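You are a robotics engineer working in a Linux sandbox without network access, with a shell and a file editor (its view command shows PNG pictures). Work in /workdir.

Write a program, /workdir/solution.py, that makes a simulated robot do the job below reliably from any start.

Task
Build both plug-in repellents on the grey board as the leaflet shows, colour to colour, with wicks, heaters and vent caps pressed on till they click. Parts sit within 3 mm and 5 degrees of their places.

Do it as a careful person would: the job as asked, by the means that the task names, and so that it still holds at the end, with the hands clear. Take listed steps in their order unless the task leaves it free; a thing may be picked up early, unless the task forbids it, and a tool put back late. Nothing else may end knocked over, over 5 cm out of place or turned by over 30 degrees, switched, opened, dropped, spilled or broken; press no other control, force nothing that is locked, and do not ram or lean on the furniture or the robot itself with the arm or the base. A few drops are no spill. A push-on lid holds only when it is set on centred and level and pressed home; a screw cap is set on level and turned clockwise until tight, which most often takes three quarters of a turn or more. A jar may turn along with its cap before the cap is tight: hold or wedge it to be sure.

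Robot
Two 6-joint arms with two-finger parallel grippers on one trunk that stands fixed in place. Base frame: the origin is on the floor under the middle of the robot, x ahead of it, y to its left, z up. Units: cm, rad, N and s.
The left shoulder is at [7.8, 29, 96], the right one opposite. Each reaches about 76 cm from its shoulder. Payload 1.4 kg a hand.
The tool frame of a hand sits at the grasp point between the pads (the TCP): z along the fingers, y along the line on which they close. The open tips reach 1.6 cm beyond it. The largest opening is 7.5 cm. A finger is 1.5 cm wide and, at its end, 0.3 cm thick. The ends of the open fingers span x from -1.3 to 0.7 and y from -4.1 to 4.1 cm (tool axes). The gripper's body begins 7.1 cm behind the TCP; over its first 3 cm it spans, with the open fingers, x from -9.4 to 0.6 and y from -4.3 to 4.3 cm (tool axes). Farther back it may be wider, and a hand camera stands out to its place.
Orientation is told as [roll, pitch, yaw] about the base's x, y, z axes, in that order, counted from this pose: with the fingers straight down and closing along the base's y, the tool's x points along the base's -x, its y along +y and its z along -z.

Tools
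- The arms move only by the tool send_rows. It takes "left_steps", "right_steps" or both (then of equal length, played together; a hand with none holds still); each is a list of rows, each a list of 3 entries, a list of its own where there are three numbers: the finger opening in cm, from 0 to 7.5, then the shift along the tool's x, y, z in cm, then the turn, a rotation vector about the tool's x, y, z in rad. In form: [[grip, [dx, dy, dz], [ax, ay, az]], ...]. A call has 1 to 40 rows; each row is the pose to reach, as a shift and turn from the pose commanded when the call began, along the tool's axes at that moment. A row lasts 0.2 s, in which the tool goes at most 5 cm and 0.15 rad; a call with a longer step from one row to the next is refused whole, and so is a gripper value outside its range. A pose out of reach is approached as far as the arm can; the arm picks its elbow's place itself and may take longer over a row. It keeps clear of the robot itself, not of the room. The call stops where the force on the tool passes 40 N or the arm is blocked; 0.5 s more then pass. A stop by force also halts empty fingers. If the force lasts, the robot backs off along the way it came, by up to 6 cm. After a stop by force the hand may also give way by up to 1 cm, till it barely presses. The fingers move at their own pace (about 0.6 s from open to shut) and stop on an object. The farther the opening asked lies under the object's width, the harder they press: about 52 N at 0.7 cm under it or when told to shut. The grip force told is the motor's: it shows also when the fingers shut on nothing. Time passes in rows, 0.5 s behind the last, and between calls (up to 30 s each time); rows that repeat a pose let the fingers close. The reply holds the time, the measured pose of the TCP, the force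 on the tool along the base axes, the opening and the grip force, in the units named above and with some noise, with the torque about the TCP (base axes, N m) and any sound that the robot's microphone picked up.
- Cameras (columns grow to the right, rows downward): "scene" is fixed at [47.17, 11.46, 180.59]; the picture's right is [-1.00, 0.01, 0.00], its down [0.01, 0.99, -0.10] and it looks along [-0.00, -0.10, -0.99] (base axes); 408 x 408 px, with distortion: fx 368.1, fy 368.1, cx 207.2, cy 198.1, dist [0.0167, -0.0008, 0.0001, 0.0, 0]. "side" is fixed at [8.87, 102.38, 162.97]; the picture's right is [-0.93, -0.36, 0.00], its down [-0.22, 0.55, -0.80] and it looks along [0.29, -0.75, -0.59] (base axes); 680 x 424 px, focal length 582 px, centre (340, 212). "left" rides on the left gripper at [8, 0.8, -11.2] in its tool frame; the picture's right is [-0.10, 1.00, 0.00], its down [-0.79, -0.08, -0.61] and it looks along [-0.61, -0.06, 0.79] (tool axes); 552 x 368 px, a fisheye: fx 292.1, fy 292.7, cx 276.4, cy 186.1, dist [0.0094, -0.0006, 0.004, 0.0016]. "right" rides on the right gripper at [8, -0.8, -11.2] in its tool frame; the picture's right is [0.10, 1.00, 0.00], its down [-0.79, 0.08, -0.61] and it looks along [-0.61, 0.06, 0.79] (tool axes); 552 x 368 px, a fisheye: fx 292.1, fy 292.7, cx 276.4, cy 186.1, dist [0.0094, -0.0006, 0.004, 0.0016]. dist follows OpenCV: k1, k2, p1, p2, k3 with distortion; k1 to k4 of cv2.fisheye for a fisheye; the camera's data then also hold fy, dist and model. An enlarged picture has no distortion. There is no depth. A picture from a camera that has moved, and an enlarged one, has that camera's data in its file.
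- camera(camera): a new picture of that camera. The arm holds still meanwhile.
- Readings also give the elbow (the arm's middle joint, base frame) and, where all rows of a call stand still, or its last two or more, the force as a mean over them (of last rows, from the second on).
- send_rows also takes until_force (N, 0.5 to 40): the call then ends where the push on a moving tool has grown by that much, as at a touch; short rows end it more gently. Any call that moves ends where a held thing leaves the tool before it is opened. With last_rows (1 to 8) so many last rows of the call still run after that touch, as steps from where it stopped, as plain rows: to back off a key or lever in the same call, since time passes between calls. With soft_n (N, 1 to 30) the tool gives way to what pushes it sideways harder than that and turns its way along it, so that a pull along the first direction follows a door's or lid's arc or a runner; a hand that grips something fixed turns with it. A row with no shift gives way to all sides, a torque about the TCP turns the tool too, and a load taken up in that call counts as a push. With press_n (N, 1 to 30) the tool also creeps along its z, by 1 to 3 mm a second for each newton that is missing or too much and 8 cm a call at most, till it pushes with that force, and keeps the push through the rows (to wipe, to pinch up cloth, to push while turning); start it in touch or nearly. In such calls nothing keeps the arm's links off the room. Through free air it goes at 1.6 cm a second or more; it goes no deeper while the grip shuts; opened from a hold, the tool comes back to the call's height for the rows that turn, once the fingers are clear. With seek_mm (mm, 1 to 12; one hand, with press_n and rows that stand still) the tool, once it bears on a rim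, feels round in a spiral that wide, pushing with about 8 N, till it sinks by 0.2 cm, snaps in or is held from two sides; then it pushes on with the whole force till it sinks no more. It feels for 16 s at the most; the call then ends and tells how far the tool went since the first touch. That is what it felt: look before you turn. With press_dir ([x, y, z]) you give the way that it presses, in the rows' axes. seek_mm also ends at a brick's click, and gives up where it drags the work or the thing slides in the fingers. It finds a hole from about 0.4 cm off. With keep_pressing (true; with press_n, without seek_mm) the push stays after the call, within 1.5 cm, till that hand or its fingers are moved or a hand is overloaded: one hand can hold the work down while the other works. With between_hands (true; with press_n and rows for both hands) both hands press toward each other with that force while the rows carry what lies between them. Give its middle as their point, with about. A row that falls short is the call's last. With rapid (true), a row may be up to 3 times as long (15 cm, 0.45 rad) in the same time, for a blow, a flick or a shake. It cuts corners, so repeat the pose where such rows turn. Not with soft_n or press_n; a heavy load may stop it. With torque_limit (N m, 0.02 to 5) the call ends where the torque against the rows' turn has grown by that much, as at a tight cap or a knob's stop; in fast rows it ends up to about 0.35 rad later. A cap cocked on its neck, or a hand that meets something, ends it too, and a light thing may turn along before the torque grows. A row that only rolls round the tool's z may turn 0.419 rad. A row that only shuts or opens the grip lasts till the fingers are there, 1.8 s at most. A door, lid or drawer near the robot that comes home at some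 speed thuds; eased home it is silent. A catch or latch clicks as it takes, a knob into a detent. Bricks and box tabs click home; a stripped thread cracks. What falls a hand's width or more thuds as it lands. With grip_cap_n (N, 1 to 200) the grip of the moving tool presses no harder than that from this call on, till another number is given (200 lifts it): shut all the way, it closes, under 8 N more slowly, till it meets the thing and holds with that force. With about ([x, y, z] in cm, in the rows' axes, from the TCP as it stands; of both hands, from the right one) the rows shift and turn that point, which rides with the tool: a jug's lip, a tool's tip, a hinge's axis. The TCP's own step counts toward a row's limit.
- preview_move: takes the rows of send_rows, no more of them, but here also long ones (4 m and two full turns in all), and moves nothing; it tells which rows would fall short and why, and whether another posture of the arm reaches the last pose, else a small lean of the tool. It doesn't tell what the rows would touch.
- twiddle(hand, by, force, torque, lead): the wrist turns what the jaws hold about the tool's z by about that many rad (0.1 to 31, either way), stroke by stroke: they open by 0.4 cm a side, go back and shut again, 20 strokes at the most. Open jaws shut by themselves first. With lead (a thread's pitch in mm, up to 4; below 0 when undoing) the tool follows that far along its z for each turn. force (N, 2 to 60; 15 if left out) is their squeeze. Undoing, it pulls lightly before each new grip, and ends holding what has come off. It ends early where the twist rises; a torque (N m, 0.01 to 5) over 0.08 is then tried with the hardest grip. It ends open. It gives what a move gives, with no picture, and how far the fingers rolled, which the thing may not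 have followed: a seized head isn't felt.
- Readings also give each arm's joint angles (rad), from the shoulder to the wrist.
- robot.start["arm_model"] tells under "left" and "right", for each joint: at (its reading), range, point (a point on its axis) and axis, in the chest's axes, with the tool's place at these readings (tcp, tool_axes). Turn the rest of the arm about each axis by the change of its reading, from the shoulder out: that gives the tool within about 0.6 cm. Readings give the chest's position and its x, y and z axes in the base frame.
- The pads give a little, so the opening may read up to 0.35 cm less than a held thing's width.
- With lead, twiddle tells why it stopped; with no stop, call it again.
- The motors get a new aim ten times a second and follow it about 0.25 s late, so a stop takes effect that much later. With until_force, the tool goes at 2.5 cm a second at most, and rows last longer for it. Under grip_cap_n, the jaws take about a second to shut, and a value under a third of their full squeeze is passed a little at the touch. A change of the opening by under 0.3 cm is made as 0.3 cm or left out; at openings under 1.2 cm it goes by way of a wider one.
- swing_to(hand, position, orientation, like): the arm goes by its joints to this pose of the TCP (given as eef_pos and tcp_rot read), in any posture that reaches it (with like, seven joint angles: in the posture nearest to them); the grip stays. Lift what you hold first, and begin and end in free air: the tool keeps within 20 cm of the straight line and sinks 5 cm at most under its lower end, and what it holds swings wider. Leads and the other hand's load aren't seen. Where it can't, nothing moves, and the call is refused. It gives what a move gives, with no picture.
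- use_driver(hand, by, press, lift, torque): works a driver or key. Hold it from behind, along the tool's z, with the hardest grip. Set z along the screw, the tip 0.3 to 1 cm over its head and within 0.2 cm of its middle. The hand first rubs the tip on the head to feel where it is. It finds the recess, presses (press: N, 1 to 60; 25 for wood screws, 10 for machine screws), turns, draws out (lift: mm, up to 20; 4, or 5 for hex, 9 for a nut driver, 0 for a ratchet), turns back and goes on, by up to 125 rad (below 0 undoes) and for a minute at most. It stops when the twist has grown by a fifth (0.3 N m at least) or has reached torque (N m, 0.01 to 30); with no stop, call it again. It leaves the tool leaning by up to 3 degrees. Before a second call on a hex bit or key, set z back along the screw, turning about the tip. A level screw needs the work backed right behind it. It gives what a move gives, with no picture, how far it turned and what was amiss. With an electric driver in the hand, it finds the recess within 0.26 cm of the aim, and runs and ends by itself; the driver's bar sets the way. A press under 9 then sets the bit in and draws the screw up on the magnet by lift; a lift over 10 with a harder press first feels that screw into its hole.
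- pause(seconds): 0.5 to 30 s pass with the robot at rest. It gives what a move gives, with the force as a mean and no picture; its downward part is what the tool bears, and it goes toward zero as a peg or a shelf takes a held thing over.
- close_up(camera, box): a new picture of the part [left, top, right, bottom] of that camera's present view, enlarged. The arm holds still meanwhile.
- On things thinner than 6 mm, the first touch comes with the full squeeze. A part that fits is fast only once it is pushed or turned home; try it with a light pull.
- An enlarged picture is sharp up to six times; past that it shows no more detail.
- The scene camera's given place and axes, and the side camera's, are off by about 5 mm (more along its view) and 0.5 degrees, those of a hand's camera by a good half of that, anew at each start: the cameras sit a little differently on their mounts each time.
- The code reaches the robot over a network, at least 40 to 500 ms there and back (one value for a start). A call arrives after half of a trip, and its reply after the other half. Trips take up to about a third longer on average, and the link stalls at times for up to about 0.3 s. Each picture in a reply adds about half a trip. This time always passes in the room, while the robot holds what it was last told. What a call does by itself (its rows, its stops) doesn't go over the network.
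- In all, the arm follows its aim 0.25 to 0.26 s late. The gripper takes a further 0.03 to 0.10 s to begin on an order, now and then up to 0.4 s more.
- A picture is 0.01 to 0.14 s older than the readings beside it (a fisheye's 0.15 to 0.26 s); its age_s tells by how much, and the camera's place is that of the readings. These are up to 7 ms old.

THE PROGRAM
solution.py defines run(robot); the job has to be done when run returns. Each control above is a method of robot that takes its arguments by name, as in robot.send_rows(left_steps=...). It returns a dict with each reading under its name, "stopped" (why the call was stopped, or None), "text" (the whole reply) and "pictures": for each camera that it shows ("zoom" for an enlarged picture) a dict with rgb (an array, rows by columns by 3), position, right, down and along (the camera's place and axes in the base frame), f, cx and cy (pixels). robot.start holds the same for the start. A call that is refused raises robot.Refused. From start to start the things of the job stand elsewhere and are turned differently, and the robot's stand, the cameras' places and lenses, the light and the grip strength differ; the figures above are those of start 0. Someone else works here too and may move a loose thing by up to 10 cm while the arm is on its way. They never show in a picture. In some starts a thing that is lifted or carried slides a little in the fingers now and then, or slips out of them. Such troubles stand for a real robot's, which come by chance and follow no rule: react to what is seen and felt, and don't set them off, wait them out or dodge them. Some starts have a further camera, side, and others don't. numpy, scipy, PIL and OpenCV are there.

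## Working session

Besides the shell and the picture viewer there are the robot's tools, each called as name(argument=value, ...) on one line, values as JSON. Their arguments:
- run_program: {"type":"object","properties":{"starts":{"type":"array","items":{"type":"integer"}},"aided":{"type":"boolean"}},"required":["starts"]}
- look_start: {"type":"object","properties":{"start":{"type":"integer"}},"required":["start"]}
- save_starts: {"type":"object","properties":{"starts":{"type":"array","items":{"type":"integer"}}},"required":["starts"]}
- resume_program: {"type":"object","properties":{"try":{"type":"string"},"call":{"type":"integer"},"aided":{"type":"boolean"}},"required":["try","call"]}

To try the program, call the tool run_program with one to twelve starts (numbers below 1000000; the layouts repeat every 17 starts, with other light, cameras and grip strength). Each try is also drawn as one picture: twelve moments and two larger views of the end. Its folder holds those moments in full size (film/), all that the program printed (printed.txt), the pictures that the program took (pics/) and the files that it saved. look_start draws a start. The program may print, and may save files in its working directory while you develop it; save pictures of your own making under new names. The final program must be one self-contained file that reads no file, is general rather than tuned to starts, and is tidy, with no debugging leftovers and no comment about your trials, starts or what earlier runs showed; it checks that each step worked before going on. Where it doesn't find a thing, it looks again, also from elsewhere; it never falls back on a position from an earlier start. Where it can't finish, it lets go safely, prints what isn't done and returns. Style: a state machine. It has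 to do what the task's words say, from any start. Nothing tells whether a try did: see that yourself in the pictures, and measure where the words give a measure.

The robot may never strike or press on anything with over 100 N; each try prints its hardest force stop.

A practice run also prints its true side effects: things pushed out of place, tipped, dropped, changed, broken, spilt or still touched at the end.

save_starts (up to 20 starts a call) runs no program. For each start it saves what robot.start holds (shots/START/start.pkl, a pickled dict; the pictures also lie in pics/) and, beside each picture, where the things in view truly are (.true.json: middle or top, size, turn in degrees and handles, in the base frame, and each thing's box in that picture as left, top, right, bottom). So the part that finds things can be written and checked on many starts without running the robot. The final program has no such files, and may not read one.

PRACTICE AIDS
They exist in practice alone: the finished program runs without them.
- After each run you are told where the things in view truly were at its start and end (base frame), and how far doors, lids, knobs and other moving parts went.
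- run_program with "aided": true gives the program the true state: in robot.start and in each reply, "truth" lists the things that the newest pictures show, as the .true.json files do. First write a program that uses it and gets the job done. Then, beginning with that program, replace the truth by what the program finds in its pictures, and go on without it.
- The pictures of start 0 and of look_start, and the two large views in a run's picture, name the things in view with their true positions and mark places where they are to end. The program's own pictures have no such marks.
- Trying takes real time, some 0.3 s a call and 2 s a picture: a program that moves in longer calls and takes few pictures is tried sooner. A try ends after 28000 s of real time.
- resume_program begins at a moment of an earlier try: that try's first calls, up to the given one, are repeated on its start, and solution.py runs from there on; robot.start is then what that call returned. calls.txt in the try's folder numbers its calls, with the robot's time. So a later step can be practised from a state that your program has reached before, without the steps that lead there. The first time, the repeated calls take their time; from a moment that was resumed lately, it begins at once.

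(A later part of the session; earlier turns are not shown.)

```bash
cd /workdir && cat h_dev.py dv.py lay.py p1.py tr.py x4.py top.py mont.py; ls runs shots
```

```text
import pickle, time, os, io
np.set_printoptions(precision=2, suppress=True, linewidth=200)
DEV = dict(n=0, calls=0, clock=0.0, fits=[], job=None, snaps={}, rec=None)
KINDS = [BOARD, BLOCK, LEAFLET, BOTTLE, WICK, ROBOT, *HEATER.values(), *CAP.values()]
class Pk(pickle.Pickler):
    def persistent_id(s, o):
        if isinstance(o, Rec): return 'robot'
        if isinstance(o, Kind) and any(o is k for k in KINDS): return KINDS.index(o)
        if isinstance(o, dict) and 'rgb' in o and DEV['rec']:
            for k, v in DEV['rec'].start['pictures'].items():
                if v is o: return ('pic', k)
class Upk(pickle.Unpickler):
    def persistent_load(s, i): return DEV['rec'] if i == 'robot' else dict(DEV['lens'][i[1]]) if isinstance(i, tuple) else KINDS[i]
    def find_class(s, m, n): return globals()[n] if n in globals() and m not in ('numpy', 'builtins', 'collections') and not m.startswith('numpy') else super().find_class(m, n)
def note(*a):
    line = f"[{DEV['calls']} {DEV['clock']:.0f}s] " + " ".join(str(x) for x in a)
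    open('notes.txt', 'a').write(line + "\n")
    if a[0] == 'state' and DEV['job'] is not None:
        b = io.BytesIO()
        try: Pk(b).dump(DEV['job']); DEV['snaps'][DEV['calls']] = (a[1], b.getvalue())
        except Exception as e: print('snap failed', e)
def keep(view, bodies, others, tag):
    im = np.ascontiguousarray(view.rgb.clip(0, 255).astype(np.uint8))
    DEV['n'] += 1; job = DEV['job']
    DEV['fits'].append(dict(n=DEV['n'], tag=tag, jpg=cv2.imencode('.png', im)[1], camera=view.camera.copy(), f=view.f, centre=view.centre, frame=bodies[0][1],
        things=[(t.kind.name, t.kind.paints, t.pose.copy()) for t in job.room.things[1:]], tool=job.arm.tool, gap=job.arm.opening, part=job.room.things.index(job.part)-1 if job.part in job.room.things else None))
    for s, T in bodies:
        e = Edges(view, s, T, others)
        if not len(e): continue
        o, f = find_edges(view, e, 3)
        for p, oo, ff in zip(e.pixels, o, f):
            cv2.circle(im, tuple((p * 16).astype(int)), 16, (0, 255, 0) if (abs(oo) < 1.5 and ff > 0.3) else (255, 0, 0), -1, cv2.LINE_AA, 4)
    cv2.imwrite(f"fit{DEV['calls']:03d}_{tag}.jpg", im[..., ::-1])
class Rec:
    def __init__(s, r): s.r = r; s.start = r.start; s.Refused = r.Refused
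    def __getattr__(s, n):
        def f(**k):
            o = getattr(s.r, n)(**k)
            DEV['calls'] += 1
            DEV['clock'] = o.get('clock', DEV['clock'])
            if n not in ('camera', 'close_up', 'preview_move'):
                for h in HANDS:
                    if h + '_steps' in k or n == 'pause':
                        rows = k.get(h + '_steps', [[0, [0] * 3, [0] * 3]])
                        extra = {a: b for a, b in o.items() if not a.startswith(('left_', 'right_', 'chest', 'left joints', 'right joints')) and a not in ('text', 'clock', 'pictures') and b is not None}
                        open('log.txt', 'a').write(f"[{DEV['calls']} {DEV['clock']:.1f}] {h[0]} n{len(rows)} g{rows[-1][0]:.1f} {np.array(rows[-1][1])} {np.array(rows[-1][2])} { {a: np.round(b, 2).tolist() for a, b in k.items() if 'steps' not in a} } -> "
                            f"{np.array(o[h + '_eef_pos'])} q{np.array(o[h + '_joint angles'])} F{np.array(o.get(h + '_mean force', o[h + '_wrist_force']))} gap {o[h + '_finger_gap']} {o[h + '_grip_force']} {extra}\n")
            if o.get('heard'): note('  HEARD', o['heard'])
            return o
        return f
def restore(robot, folder, call):
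    rec = DEV['rec'] = Rec(robot)
    data = pickle.load(open(f'/workdir/runs/{folder}/snaps.pkl', 'rb')); DEV['lens'] = data['lens']
    state, blob = data['snaps'][call]; DEV['calls'] = call
    DEV['job'] = Upk(io.BytesIO(blob)).load()
    return DEV['job'], state
def run(robot):
    try:
        if RESUME:
            job, state = restore(robot, *RESUME)
            if 'experiment' in globals(): experiment(job, state)
            else: job.run(getattr(job, state))
        else:
            DEV['rec'] = Rec(robot); DEV['lens'] = robot.start['pictures']
            job = DEV['job'] = Job(DEV['rec'])
            job.run(job.survey)
    finally:
        pickle.dump(DEV['fits'], open('fits.pkl', 'wb')); pickle.dump(dict(snaps=DEV['snaps'], lens=DEV.get('lens')), open('snaps.pkl', 'wb'))
import sys,pickle,time,glob,os
for f in sorted(glob.glob('/workdir/src/*.py')): exec(compile(open(f).read(),f,'exec'))
from mont import mont
import tr
np.set_printoptions(precision=3,suppress=True,linewidth=170)
def draw(view,bodies,others=(),k=1,img=None,col=(0,255,0)):
    im=np.ascontiguousarray(view.rgb.clip(0,255).astype(np.uint8)) if img is None else img
    if img is None and k!=1: im=cv2.resize(im,None,fx=k,fy=k,interpolation=cv2.INTER_CUBIC)
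    for s,T in bodies:
        e=Edges(view,s,T,others)
        if not len(e): continue
        o,f=find_edges(view,e,3)
        for p,oo,ff in zip(e.pixels,o,f):
            c=col if (abs(oo)<1.5 and ff>0.3) else (255,0,0)
            cv2.circle(im,tuple((((p+0.5)*k-0.5)*16).astype(int)),14,c,-1,cv2.LINE_AA,4)
    return im
def yawp(x,y,z,deg): return pose((x,y,z),turn(Z*np.radians(deg)))
def from_truth(ths):
    out=[]
    for t in ths:
        n=t['name']; x,y,z=t['centre']; P=yawp(x,y,74,t.get('yaw',0)); c='orange' if 'orange' in n else 'blue'
        if n=='repellent board': out.append(Thing(BOARD,P))
        elif n=='parts block': out.append(Thing(BLOCK,P))
        elif n=='refill bottle': out.append(Thing(BOTTLE,P))
        elif n=='wick plug': out.append(Thing(WICK,P@spin(Z*np.pi)@WICK.rests[0]))
        elif 'heater' in n: out.append(Thing(HEATER[c],P@pose((0,-2.2,4.7))))
        elif 'vent cap' in n: out.append(Thing(CAP[c],P))
        elif n=='leaflet' and y>-40: out.append(Thing(LEAFLET,P@pose((0,-9.65,0))@LEAFLET.rests[0]))
    return out
from dv import *
def make():
    out={}
    for s in range(17):
        k=[0,1,36,3,4,5,6,7,8,9,10,45,12,13,14,15,16][s]
        T=from_truth(tr.truth(k)); T=[t for t in T if t.kind is not BLOCK]
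        T+=[Thing(BLOCK,t.pose@inv(HEATER_ON_BLOCK)) for t in T if t.kind.name=='heater']
        if not any(t.kind is LEAFLET for t in T):
            P=Paints(View(tr.start(k)['pictures']['scene'])); T.append(Thing(LEAFLET,P.search(LEAFLET,LEAFLET.rests,[t for t in T if t.kind is BOARD])[0][1]))
        spots=grid(*[np.arange(low, high, 2.5) for low, high in WORK_AREA.T]).reshape(-1,2); ok=np.zeros(len(spots),bool)
        for j in range(s,1100,17):
            if os.path.exists(f'shots/{j}'):
                for c in ('scene','side'):
                    if c in tr.start(j)['pictures']: ok|=Paints(View(tr.start(j)['pictures'][c])).bare(spots,5.5)
        out[s]=([(t.kind.name,t.kind.paints,t.pose) for t in T],spots[ok]); print(s,len(T),ok.sum())
    pickle.dump(out,open('v/layouts.pkl','wb'))
def kind_of(n,p): return dict(board=BOARD,block=BLOCK,leaflet=LEAFLET,bottle=BOTTLE,wick=WICK).get(n) or (HEATER if n=='heater' else CAP)[p[0]]
def layout(s):
    T,spots=pickle.load(open('v/layouts.pkl','rb'))[s]
    class R: start=tr.start(s)
    room=Room(R); room.things+=[Thing(kind_of(n,p),P) for n,p,P in T]; room.spots=spots
    return room
if __name__=='__main__': make()
from lay import *
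import dv
def polar(hand, tool):
    x, y, _ = tool[:3, 3] - BASE[hand]
    bank, pitch, heading = Rotation.from_matrix(tool[:3, :3] @ np.diag([-1.0, 1.0, -1.0])).as_euler("xyz")
    bearing = math.atan2(y, x)
    return np.array([bearing, math.hypot(x, y), tool[2, 3], math.remainder(heading - bearing, 2 * np.pi), -pitch, bank])
def desc(hand,T):
    p=polar(hand,T); q,m=inverse(hand,T); return f"r{p[1]:.0f} h{np.degrees(p[3]):.0f} t{np.degrees(p[4]):.0f} m{m:.2f}"
if __name__=='__main__':
  only=os.environ.get('ONLY')
  for s in [int(a) for a in sys.argv[1:]]:
    room=layout(s); board=room.all(BOARD)[0]; print('layout',s)
    for name,kinds in STEPS.items():
        done=[]
        for n in range(2):
            seats={c:board.pose@pose((SIDES[c],RING_Y,SEATS[name].height)) for c in SIDES if c not in done}
            opts=[(plan_move(room.things,p,seats[c],room.free_spots(p)),p,c) for c in seats for p in room.all(kinds[c]) if p not in done]
            opts=[(m.cost if m else 1e3,m,p,c) for m,p,c in opts]
            _,m,part,colour=min(opts,key=lambda o:1.01*o[0]+min([k for k,_,p,c in opts if p is not o[2] and c!=o[3]],default=0))
            done+=[part,colour]; seat=seats[colour]
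            line=f'  {name} {colour[0]}:'; cost=m.cost if m else 99
            for k in range(4):
                t0=time.time(); m=plan_move(room.things,part,seat,room.free_spots(part))
                if m is None: line+=f' NONE r{min(np.linalg.norm((part.middle-b)[:2]) for b in BASE.values()):.0f}'; cost=99; break
                a,b=m.start@m.grip,m.goal@m.grip
                w=plan_way([t for t in room.things if t is not part],m.hand,inverse(m.hand,shifted(a,Z*HOVER))[0],inverse(m.hand,shifted(b,Z*(SEATS[name].clear if m.seated else HOVER)))[0],m.width,apply(inv(m.grip),part.kind.cloud))
                line+=f' [{m.hand[0]} c{m.cost:.1f} w{m.width} {desc(m.hand,a)} > {desc(m.hand,b)} way {"NONE" if w is None else len(way_through(m.hand,w))}]'
                if w is None: cost=99
                part.pose=m.goal
                if m.seated: break
            part.pose=seat
            if name!='bottle':
                h,T=plan_press(room.things,part); line+=' press '+(f'{h[0]} {desc(h,T)}' if h else 'NONE')
                if not h: cost=99
            if not only or cost>float(only): print(line,flush=True)
import json,glob,pickle
def truth(s):
    out={}
    for f in glob.glob(f'/workdir/shots/{s}/pics/*.true.json'):
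        for th in json.load(open(f))['things']:
            if 'size' in th: out[(th['name'],tuple(th['centre']))]=th
    return list(out.values())
def start(s): return pickle.load(open(f'/workdir/shots/{s}/start.pkl','rb'))
def run(robot):
    np.set_printoptions(precision=2, suppress=True, linewidth=200)
    h='right'; r=robot.start; T0=tool_pose(r,h); print(T0[:3,1])
    def show(tag,r):
        T=tool_pose(r,h); print(tag, f"{r['clock']:.1f}", (inv(T0)@T)[:3,3], np.array(r.get(h+'_mean force',r[h+'_wrist_force'])), r[h+'_finger_gap'], r['stopped'], r.get('heard'), r.get('stops so far')); return r
    def pic(n): cv2.imwrite(f'w{n}.png',robot.close_up(camera=h,box=[200,110,350,260])['pictures']['zoom']['rgb'][...,::-1])
    pic(0)
    for i,y in enumerate((0.5,-1.0,1.0,-1.0,0.5)):
        show('y',robot.send_rows(right_steps=[[0.9,[0,y*p,0],[0,0,0]] for p in (0.5,1,1)])); pic(i+1)
from lay import *
def top(room,k=7,extra=()):
    im=np.full((int(85*k),int(115*k),3),255,np.uint8)
    px=lambda p:np.c_[(65-np.atleast_2d(p)[:,1])*k,(85-np.atleast_2d(p)[:,0])*k].astype(np.int32)
    for s in room.spots: cv2.circle(im,tuple(px(s)[0]),2,(0,200,0),-1)
    for b in BASE.values():
        for r in (49,62,68): cv2.circle(im,tuple(px(b)[0]),int(r*k),(200,200,200),1)
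    col=dict(orange=(0,120,255),blue=(255,80,0),amber=(0,170,200),wood=(60,100,150))
    for t in room.things[1:]:
        c=col.get(t.kind.paints[0],(0,0,0))
        if t.kind is LEAFLET:
            cv2.polylines(im,[px(apply(t.pose,[(-21,0,0),(21,0,0),(21,0,30.6),(-21,0,30.6)]))],True,(120,120,120),1); continue
        for i in range(len(t.kind.solids)):
            cv2.polylines(im,[cv2.convexHull(px(apply(t.pose,t.kind.cloud[24*i:24*i+24])))],True,c,1 if t.kind in (BOARD,BLOCK) else 2)
    for P in extra:
        for p in px(P): cv2.circle(im,tuple(p),1,(0,0,255),-1)
    return im
if __name__=='__main__':
    fs=[]
    for s in sys.argv[1:]:
        cv2.imwrite(f'v/top{s}.png',top(layout(int(s)))); fs.append(f'v/top{s}.png')
    os.system('python3 mont.py v/a.png 2 1 '+' '.join(fs))
import sys
from PIL import Image, ImageDraw
def mont(files,out,cols=2,scale=1.0,labels=None):
    ims=[Image.open(f).convert('RGB') if isinstance(f,str) else Image.fromarray(f) for f in files]
    ims=[i.resize((int(i.width*scale),int(i.height*scale)),Image.LANCZOS) for i in ims]
    w=max(i.width for i in ims);h=max(i.height for i in ims)
    rows=(len(ims)+cols-1)//cols
    M=Image.new('RGB',(w*cols,h*rows))
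    d=ImageDraw.Draw(M)
    for k,i in enumerate(ims):
        M.paste(i,((k%cols)*w,(k//cols)*h))
        l=labels[k] if labels else (files[k].split('/')[-1] if isinstance(files[k],str) else str(k))
        d.text(((k%cols)*w+3,(k//cols)*h+3),l,fill=(255,255,0))
    M.save(out)
if __name__=='__main__':
    mont(sys.argv[4:],sys.argv[1],int(sys.argv[2]),float(sys.argv[3]))
runs:
002_start0
003_start10
004_start0
006_start1
006_start18
006_start35
007_start1
008_start1
008_start18
009_start102
009_start103
009_start104
009_start109
009_start110
009_start112
010_start1
010_start2
011_start2
012_start1
013_start1
013_start18
013_start35
013_start52
014_start2
015_start2

shots:
0
1
10
1000
1001
1002
1003
11
12
13
14
15
16
17
18
19
2
20
25
27
28
3
30
34
35
36
37
4
42
44
45
47
5
6
7
8
9
```

View /workdir/start0/pics/000_side.png

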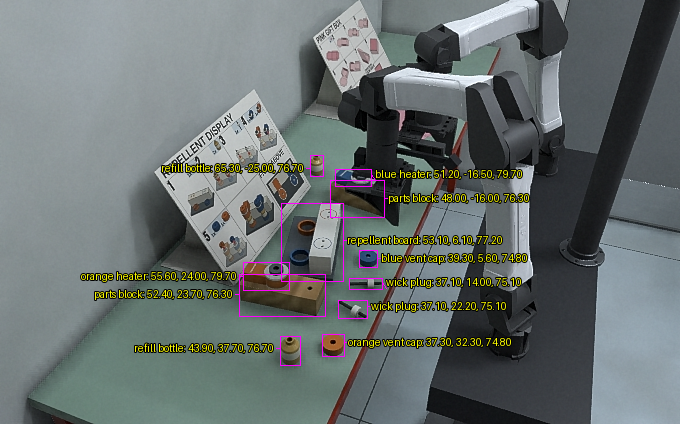

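```bash
cd /workdir && python3 top.py 5 8 9 10 && cp v/a.png v/b.png && python3 top.py 11 13 0 3; cat runs/010_start1/notes.txt | head -150
```

```text
[0 0s] state survey
[2 11s] state choose
[2 11s] choose ('bottle', 'orange') [42.08 55.78 76.7 ] [np.float64(0.3), np.float64(0.3), np.float64(0.3), np.float64(0.3)]
[2 11s] state fetch
[3 33s] mount True [-0.37 -0.13  0.24]
[3 33s]   pic 1
[3 33s] sight bottle 0.08 [ 2.41 -1.25 -0.55] [-3.4  -4.78 -4.53]
[3 33s] state recover
[4 36s] state survey
[5 40s] state choose
[5 40s] choose ('bottle', 'orange') [35.64 20.71 76.7 ] [np.float64(0.3), np.float64(0.3), np.float64(0.3), np.float64(0.3)]
[5 40s] state fetch
[6 48s]   pic 2
[6 48s] sight bottle 0.74 [ 1.5  -1.3  -0.03] [ 0.65 -0.16 -1.17]
[7 50s]   pic 3
[7 50s] sight bottle 0.67 [-0.05 -0.14  0.03] [ 0.1   0.04 -0.02]
[10 56s] down None [-0.   -0.07  0.01] [-0.2  0.2  0.4]
[11 58s] gripped 3.42 26.6 [ 0.05 -0.04 -0.03]
[12 60s] state carry
[13 62s] carried 3.42
[13 62s] state insert
[13 62s]   pic 4
[13 62s] sight board 0.92 [ 0.24  0.17 -0.12] [0.06 0.02 0.74]
[13 62s]   pic 5
[13 62s] held 0.57 [-0.22 -0.03  0.54] [-1.77  1.07 -4.88] y [-0.   -0.01]
[13 62s] align [ 0.24 -0.19  6.47] [0.59 0.32 0.  ] 0.36
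[16 67s]   pic 6
[16 67s] sight board 0.88 [ 0.01 -0.07 -0.04] [ 0.07 -0.01  0.02]
[16 67s]   pic 7
[16 67s] held 0.62 [0. 0. 0.] [ 0.03  0.11 -0.01] y [-0.   -0.01]
[16 67s] align [-0.09  0.06  1.83] [-0.29  0.03 -0.  ] 0.12
[17 70s] lowered stopped in row 6 (left hand): the force on the tool changed by as much as was asked; the commanded pose now lies on the row's line, as far along as the tool got [ 0.15 -0.08  0.64] [-1.1 -0.6  1.3] 
[17 70s]   pic 8
[17 70s] sight board 0.88 [-0.   -0.02  0.02] [ 0.    0.04 -0.  ]
[17 70s]   pic 9
[17 70s] held 0.6 [ 0.01 -0.   -0.01] [-0.15  0.5   0.05] y [-0. -0.]
[17 70s] at [-0.05  0.08  0.65]
[19 74s] state verify
[19 74s]   pic 10
[19 74s] sight board 0.85 [0.02 0.01 0.09] [ 0.01 -0.15 -0.01]
[19 74s]   pic 11
[19 74s] verify 0.7 [-0.09  0.09  0.08] [-0.1   0.34 -0.  ]
[19 74s] state choose
[19 74s] choose ('bottle', 'blue') [49.12 58.17 76.7 ] [np.float64(0.3)]
[19 74s] state fetch
[20 78s]   pic 12
[20 78s] sight bottle 0.74 [-0.63  0.09  0.16] [0.76 1.12 0.55]
[23 84s] down None [ 0.03 -0.04 -0.05] [-0.6 -0.5  0.4]
[24 86s] gripped 3.34 27.6 [ 0.07  0.04 -0.09]
[25 88s] state carry
[26 92s] carried 3.34
[26 92s] state insert
[26 92s]   pic 13
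[26 92s] sight board 0.85 [ 0.77 -0.07 -0.08] [-0.75 -1.58 -0.25]
[26 92s]   pic 14
[26 92s] held 0.6 [-0.28 -0.03  0.49] [2.13 0.9  4.71] y [ 0.   -0.03]
[26 92s] align [-0.53 -0.12  6.49] [-0.38  2.33  0.  ] 0.54
[29 97s]   pic 15
[29 97s] sight board 0.81 [ 0.02 -0.09  0.02] [0.01 0.1  0.04]
[29 97s]   pic 16
[29 97s] held 0.65 [-0.01  0.    0.02] [-0.39  0.09  0.1 ] y [-0.   -0.01]
[29 97s] align [-0.13  0.18  1.71] [ 0.22  0.3  -0.  ] 0.22
[31 100s]   pic 17
[31 100s] sight board 0.83 [-0.01 -0.15  0.07] [-0.05 -0.1  -0.17]
[31 100s]   pic 18
[31 100s] held 0.62 [ 0.    0.   -0.01] [ 0.07 -0.01 -0.03] y [-0.   -0.01]
[31 100s] align [0.07 0.05 1.79] [-0.04 -0.09  0.  ] 0.09
[32 103s] lowered None [0.03 0.01 0.12] [-1.8  1.7 -0.5] 
[32 103s]   pic 19
[32 103s] sight board 0.81 [-0.02  0.02 -0.08] [0.07 0.06 0.1 ]
[32 103s]   pic 20
[32 103s] held 0.63 [-0.01  0.    0.05] [-0.1   0.53  0.03] y [-0.   -0.01]
[32 103s] at [-0.06  0.09  0.15]
[34 107s] state verify
[34 107s]   pic 21
[34 107s] sight board 0.82 [ 0.02 -0.01  0.1 ] [-0.17 -0.04 -0.11]
[34 107s]   pic 22
[34 107s] verify 0.68 [-0.09 -0.12  0.06] [ 0.01  0.14 -0.  ]
[34 107s] state choose
[34 107s] choose ('wick', 'orange') [36.54 31.26 75.15] [np.float64(2.3), np.float64(5.5), np.float64(3.1), np.float64(5.2)]
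[34 107s] state fetch
[35 112s]   pic 23
[35 112s] sight wick 0.91 [-0.28  0.32 -0.18] [0.59 0.81 0.42]
[38 117s] down None [ 0.    0.04 -0.  ] [-0.3 -0.4 -0.2]
[39 119s] gripped 2.2 27.3 [0.07 0.08 0.04]
[40 121s] state carry
[41 124s] carried 2.2
[41 124s] state insert
[41 124s]   pic 24
[41 124s] sight board 0.88 [-0.39 -0.1  -0.16] [-0.01  0.46 -0.25]
[41 124s]   pic 25
[41 124s] held 0.83 [-0.06  0.01  0.03] [ 0.08 -0.82  0.09] y [ 0.   -0.01]
[41 124s] align [-1.64 -5.2   5.96] [ 0.66 29.9   0.  ] 5.63
[43 127s]   pic 26
[43 127s] sight board 0.91 [0.01 0.   0.06] [ 0.11 -0.05  0.02]
[43 127s]   pic 27
[43 127s] held 0.83 [-0.01 -0.01  0.01] [ 0.05 -0.03  0.06] y [ 0.   -0.02]
[43 127s] align [-1.44 -5.18  5.71] [ 0.94 29.27 -0.  ] 5.68
[45 130s]   pic 28
[45 130s] sight board 0.92 [-0.02  0.   -0.03] [-0.01  0.02 -0.  ]
[45 130s]   pic 29
[45 130s] held 0.83 [ 0.    0.01 -0.  ] [-0.07 -0.05 -0.08] y [ 0.   -0.01]
[45 130s] align [-1.29 -5.17  5.65] [ 1.24 28.59  0.  ] 5.74
[47 132s]   pic 30
[47 132s] sight board 0.92 [ 0.02 -0.05  0.08] [-0.   -0.03 -0.07]
[47 132s]   pic 31
[47 132s] held 0.84 [-0. -0. -0.] [-0.01 -0.02 -0.01] y [ 0.   -0.01]
[47 132s] align [-1.06 -5.22  5.38] [ 0.98 27.83  0.  ] 5.81
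[49 135s]   pic 32
[49 135s] sight board 0.92 [-0.01  0.   -0.02] [-0.    0.02  0.02]
[49 135s]   pic 33
[49 135s] held 0.84 [ 0.  0. -0.] [-0.04 -0.01 -0.04] y [ 0. -0.]
[49 135s] align [-0.88 -5.17  5.32] [ 1.21 27.04 -0.  ] 5.83
[51 138s]   pic 34
[51 138s] sight board 0.93 [-0.03 -0.02 -0.08] [ 0.02  0.07 -0.02]
[51 138s]   pic 35
[51 138s] held 0.86 [ 0.01 -0.   -0.02] [0.02 0.02 0.02] y [ 0. -0.]
[51 138s] align [-0.92 -4.95  5.45] [ 2.09 26.62  0.  ] 5.69
[54 144s] lowered None [-0.09 -0.07  1.39] [-0.6 -0.2  0.7] 
[54 144s]   pic 36
[54 144s] sight board 0.92 [-0.02 -0.03  0.04] [-0.02 -0.05 -0.04]
[54 144s]   pic 37
[54 144s] held 0.89 [-0.    0.01  0.01] [-0.11  0.06 -0.13] y [-0.    0.02]
[54 144s] at [-3.68 -3.38  1.24]
[56 148s] state press
[57 151s]   pic 38
[57 151s] sight board 0.88 [ 0.6  -0.15  0.13] [-0.38 -0.92  0.32]
[57 151s]   pic 39
[57 151s] to press 0.3 [-0.03 -0.61 -1.76] [-2.48 -1.38  0.06]
[59 155s]   pic 40
[59 155s] sight board 0.86 [0.05 0.16 0.04] [-0.06  0.03  0.22]
[59 155s]   pic 41
[59 155s] to press 0.3 [-0.09 -0.27 -1.46] [-3.02 -1.23  0.07]
[63 162s] touch None [-0.02  0.01 -0.37] [0.1 0.3 0.4]
[64 164s] push 10 [-0.06  0.03 -0.63] [0.   0.04 0.04] [-0.05 -0.32  9.95] None ["left joints allow a turn about the tool's z of: [2.094, -2.094]"]
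[65 167s] push 18 [-0.08  0.05 -0.75] [0.   0.04 0.04] [-0.64  0.08 16.89] None ["left joints allow a turn about the tool's z of: [2.094, -2.094]"]
[66 169s] push 25 [-0.12  0.06 -0.89] [-0.02 -0.07  0.04] [-1.89  0.16 23.82] None ["left joints allow a turn about the tool's z of: [2.094, -2.094]"]
[67 172s] push 30 [-0.25  0.09 -1.24] [-0.    0.34  0.02] [-3.35  0.38 28.18] None ["left joints allow a turn about the tool's z of: [2.094, -2.094]"]
[69 174s] state verify
[69 174s]   pic 42
[69 174s] sight board 0.85 [ 0.01  0.   -0.  ] [ 0.05 -0.02  0.04]
[69 174s]   pic 43
[69 174s] verify 0.26 [ 0.11 -0.67 -1.7 ] [-2.88 -1.48  0.  ]
[69 174s] state choose
[69 174s] choose ('wick', 'blue') [ 52.76 -24.18  75.15] [np.float64(5.2)]
[69 174s] state fetch
[71 187s] mount True [-0.15  0.   -0.02]
[71 187s]   pic 44
[71 187s] sight wick 0.92 [ 1.68 -1.45 -0.02] [-4.81 -3.66 -0.34]
[72 190s]   pic 45
```

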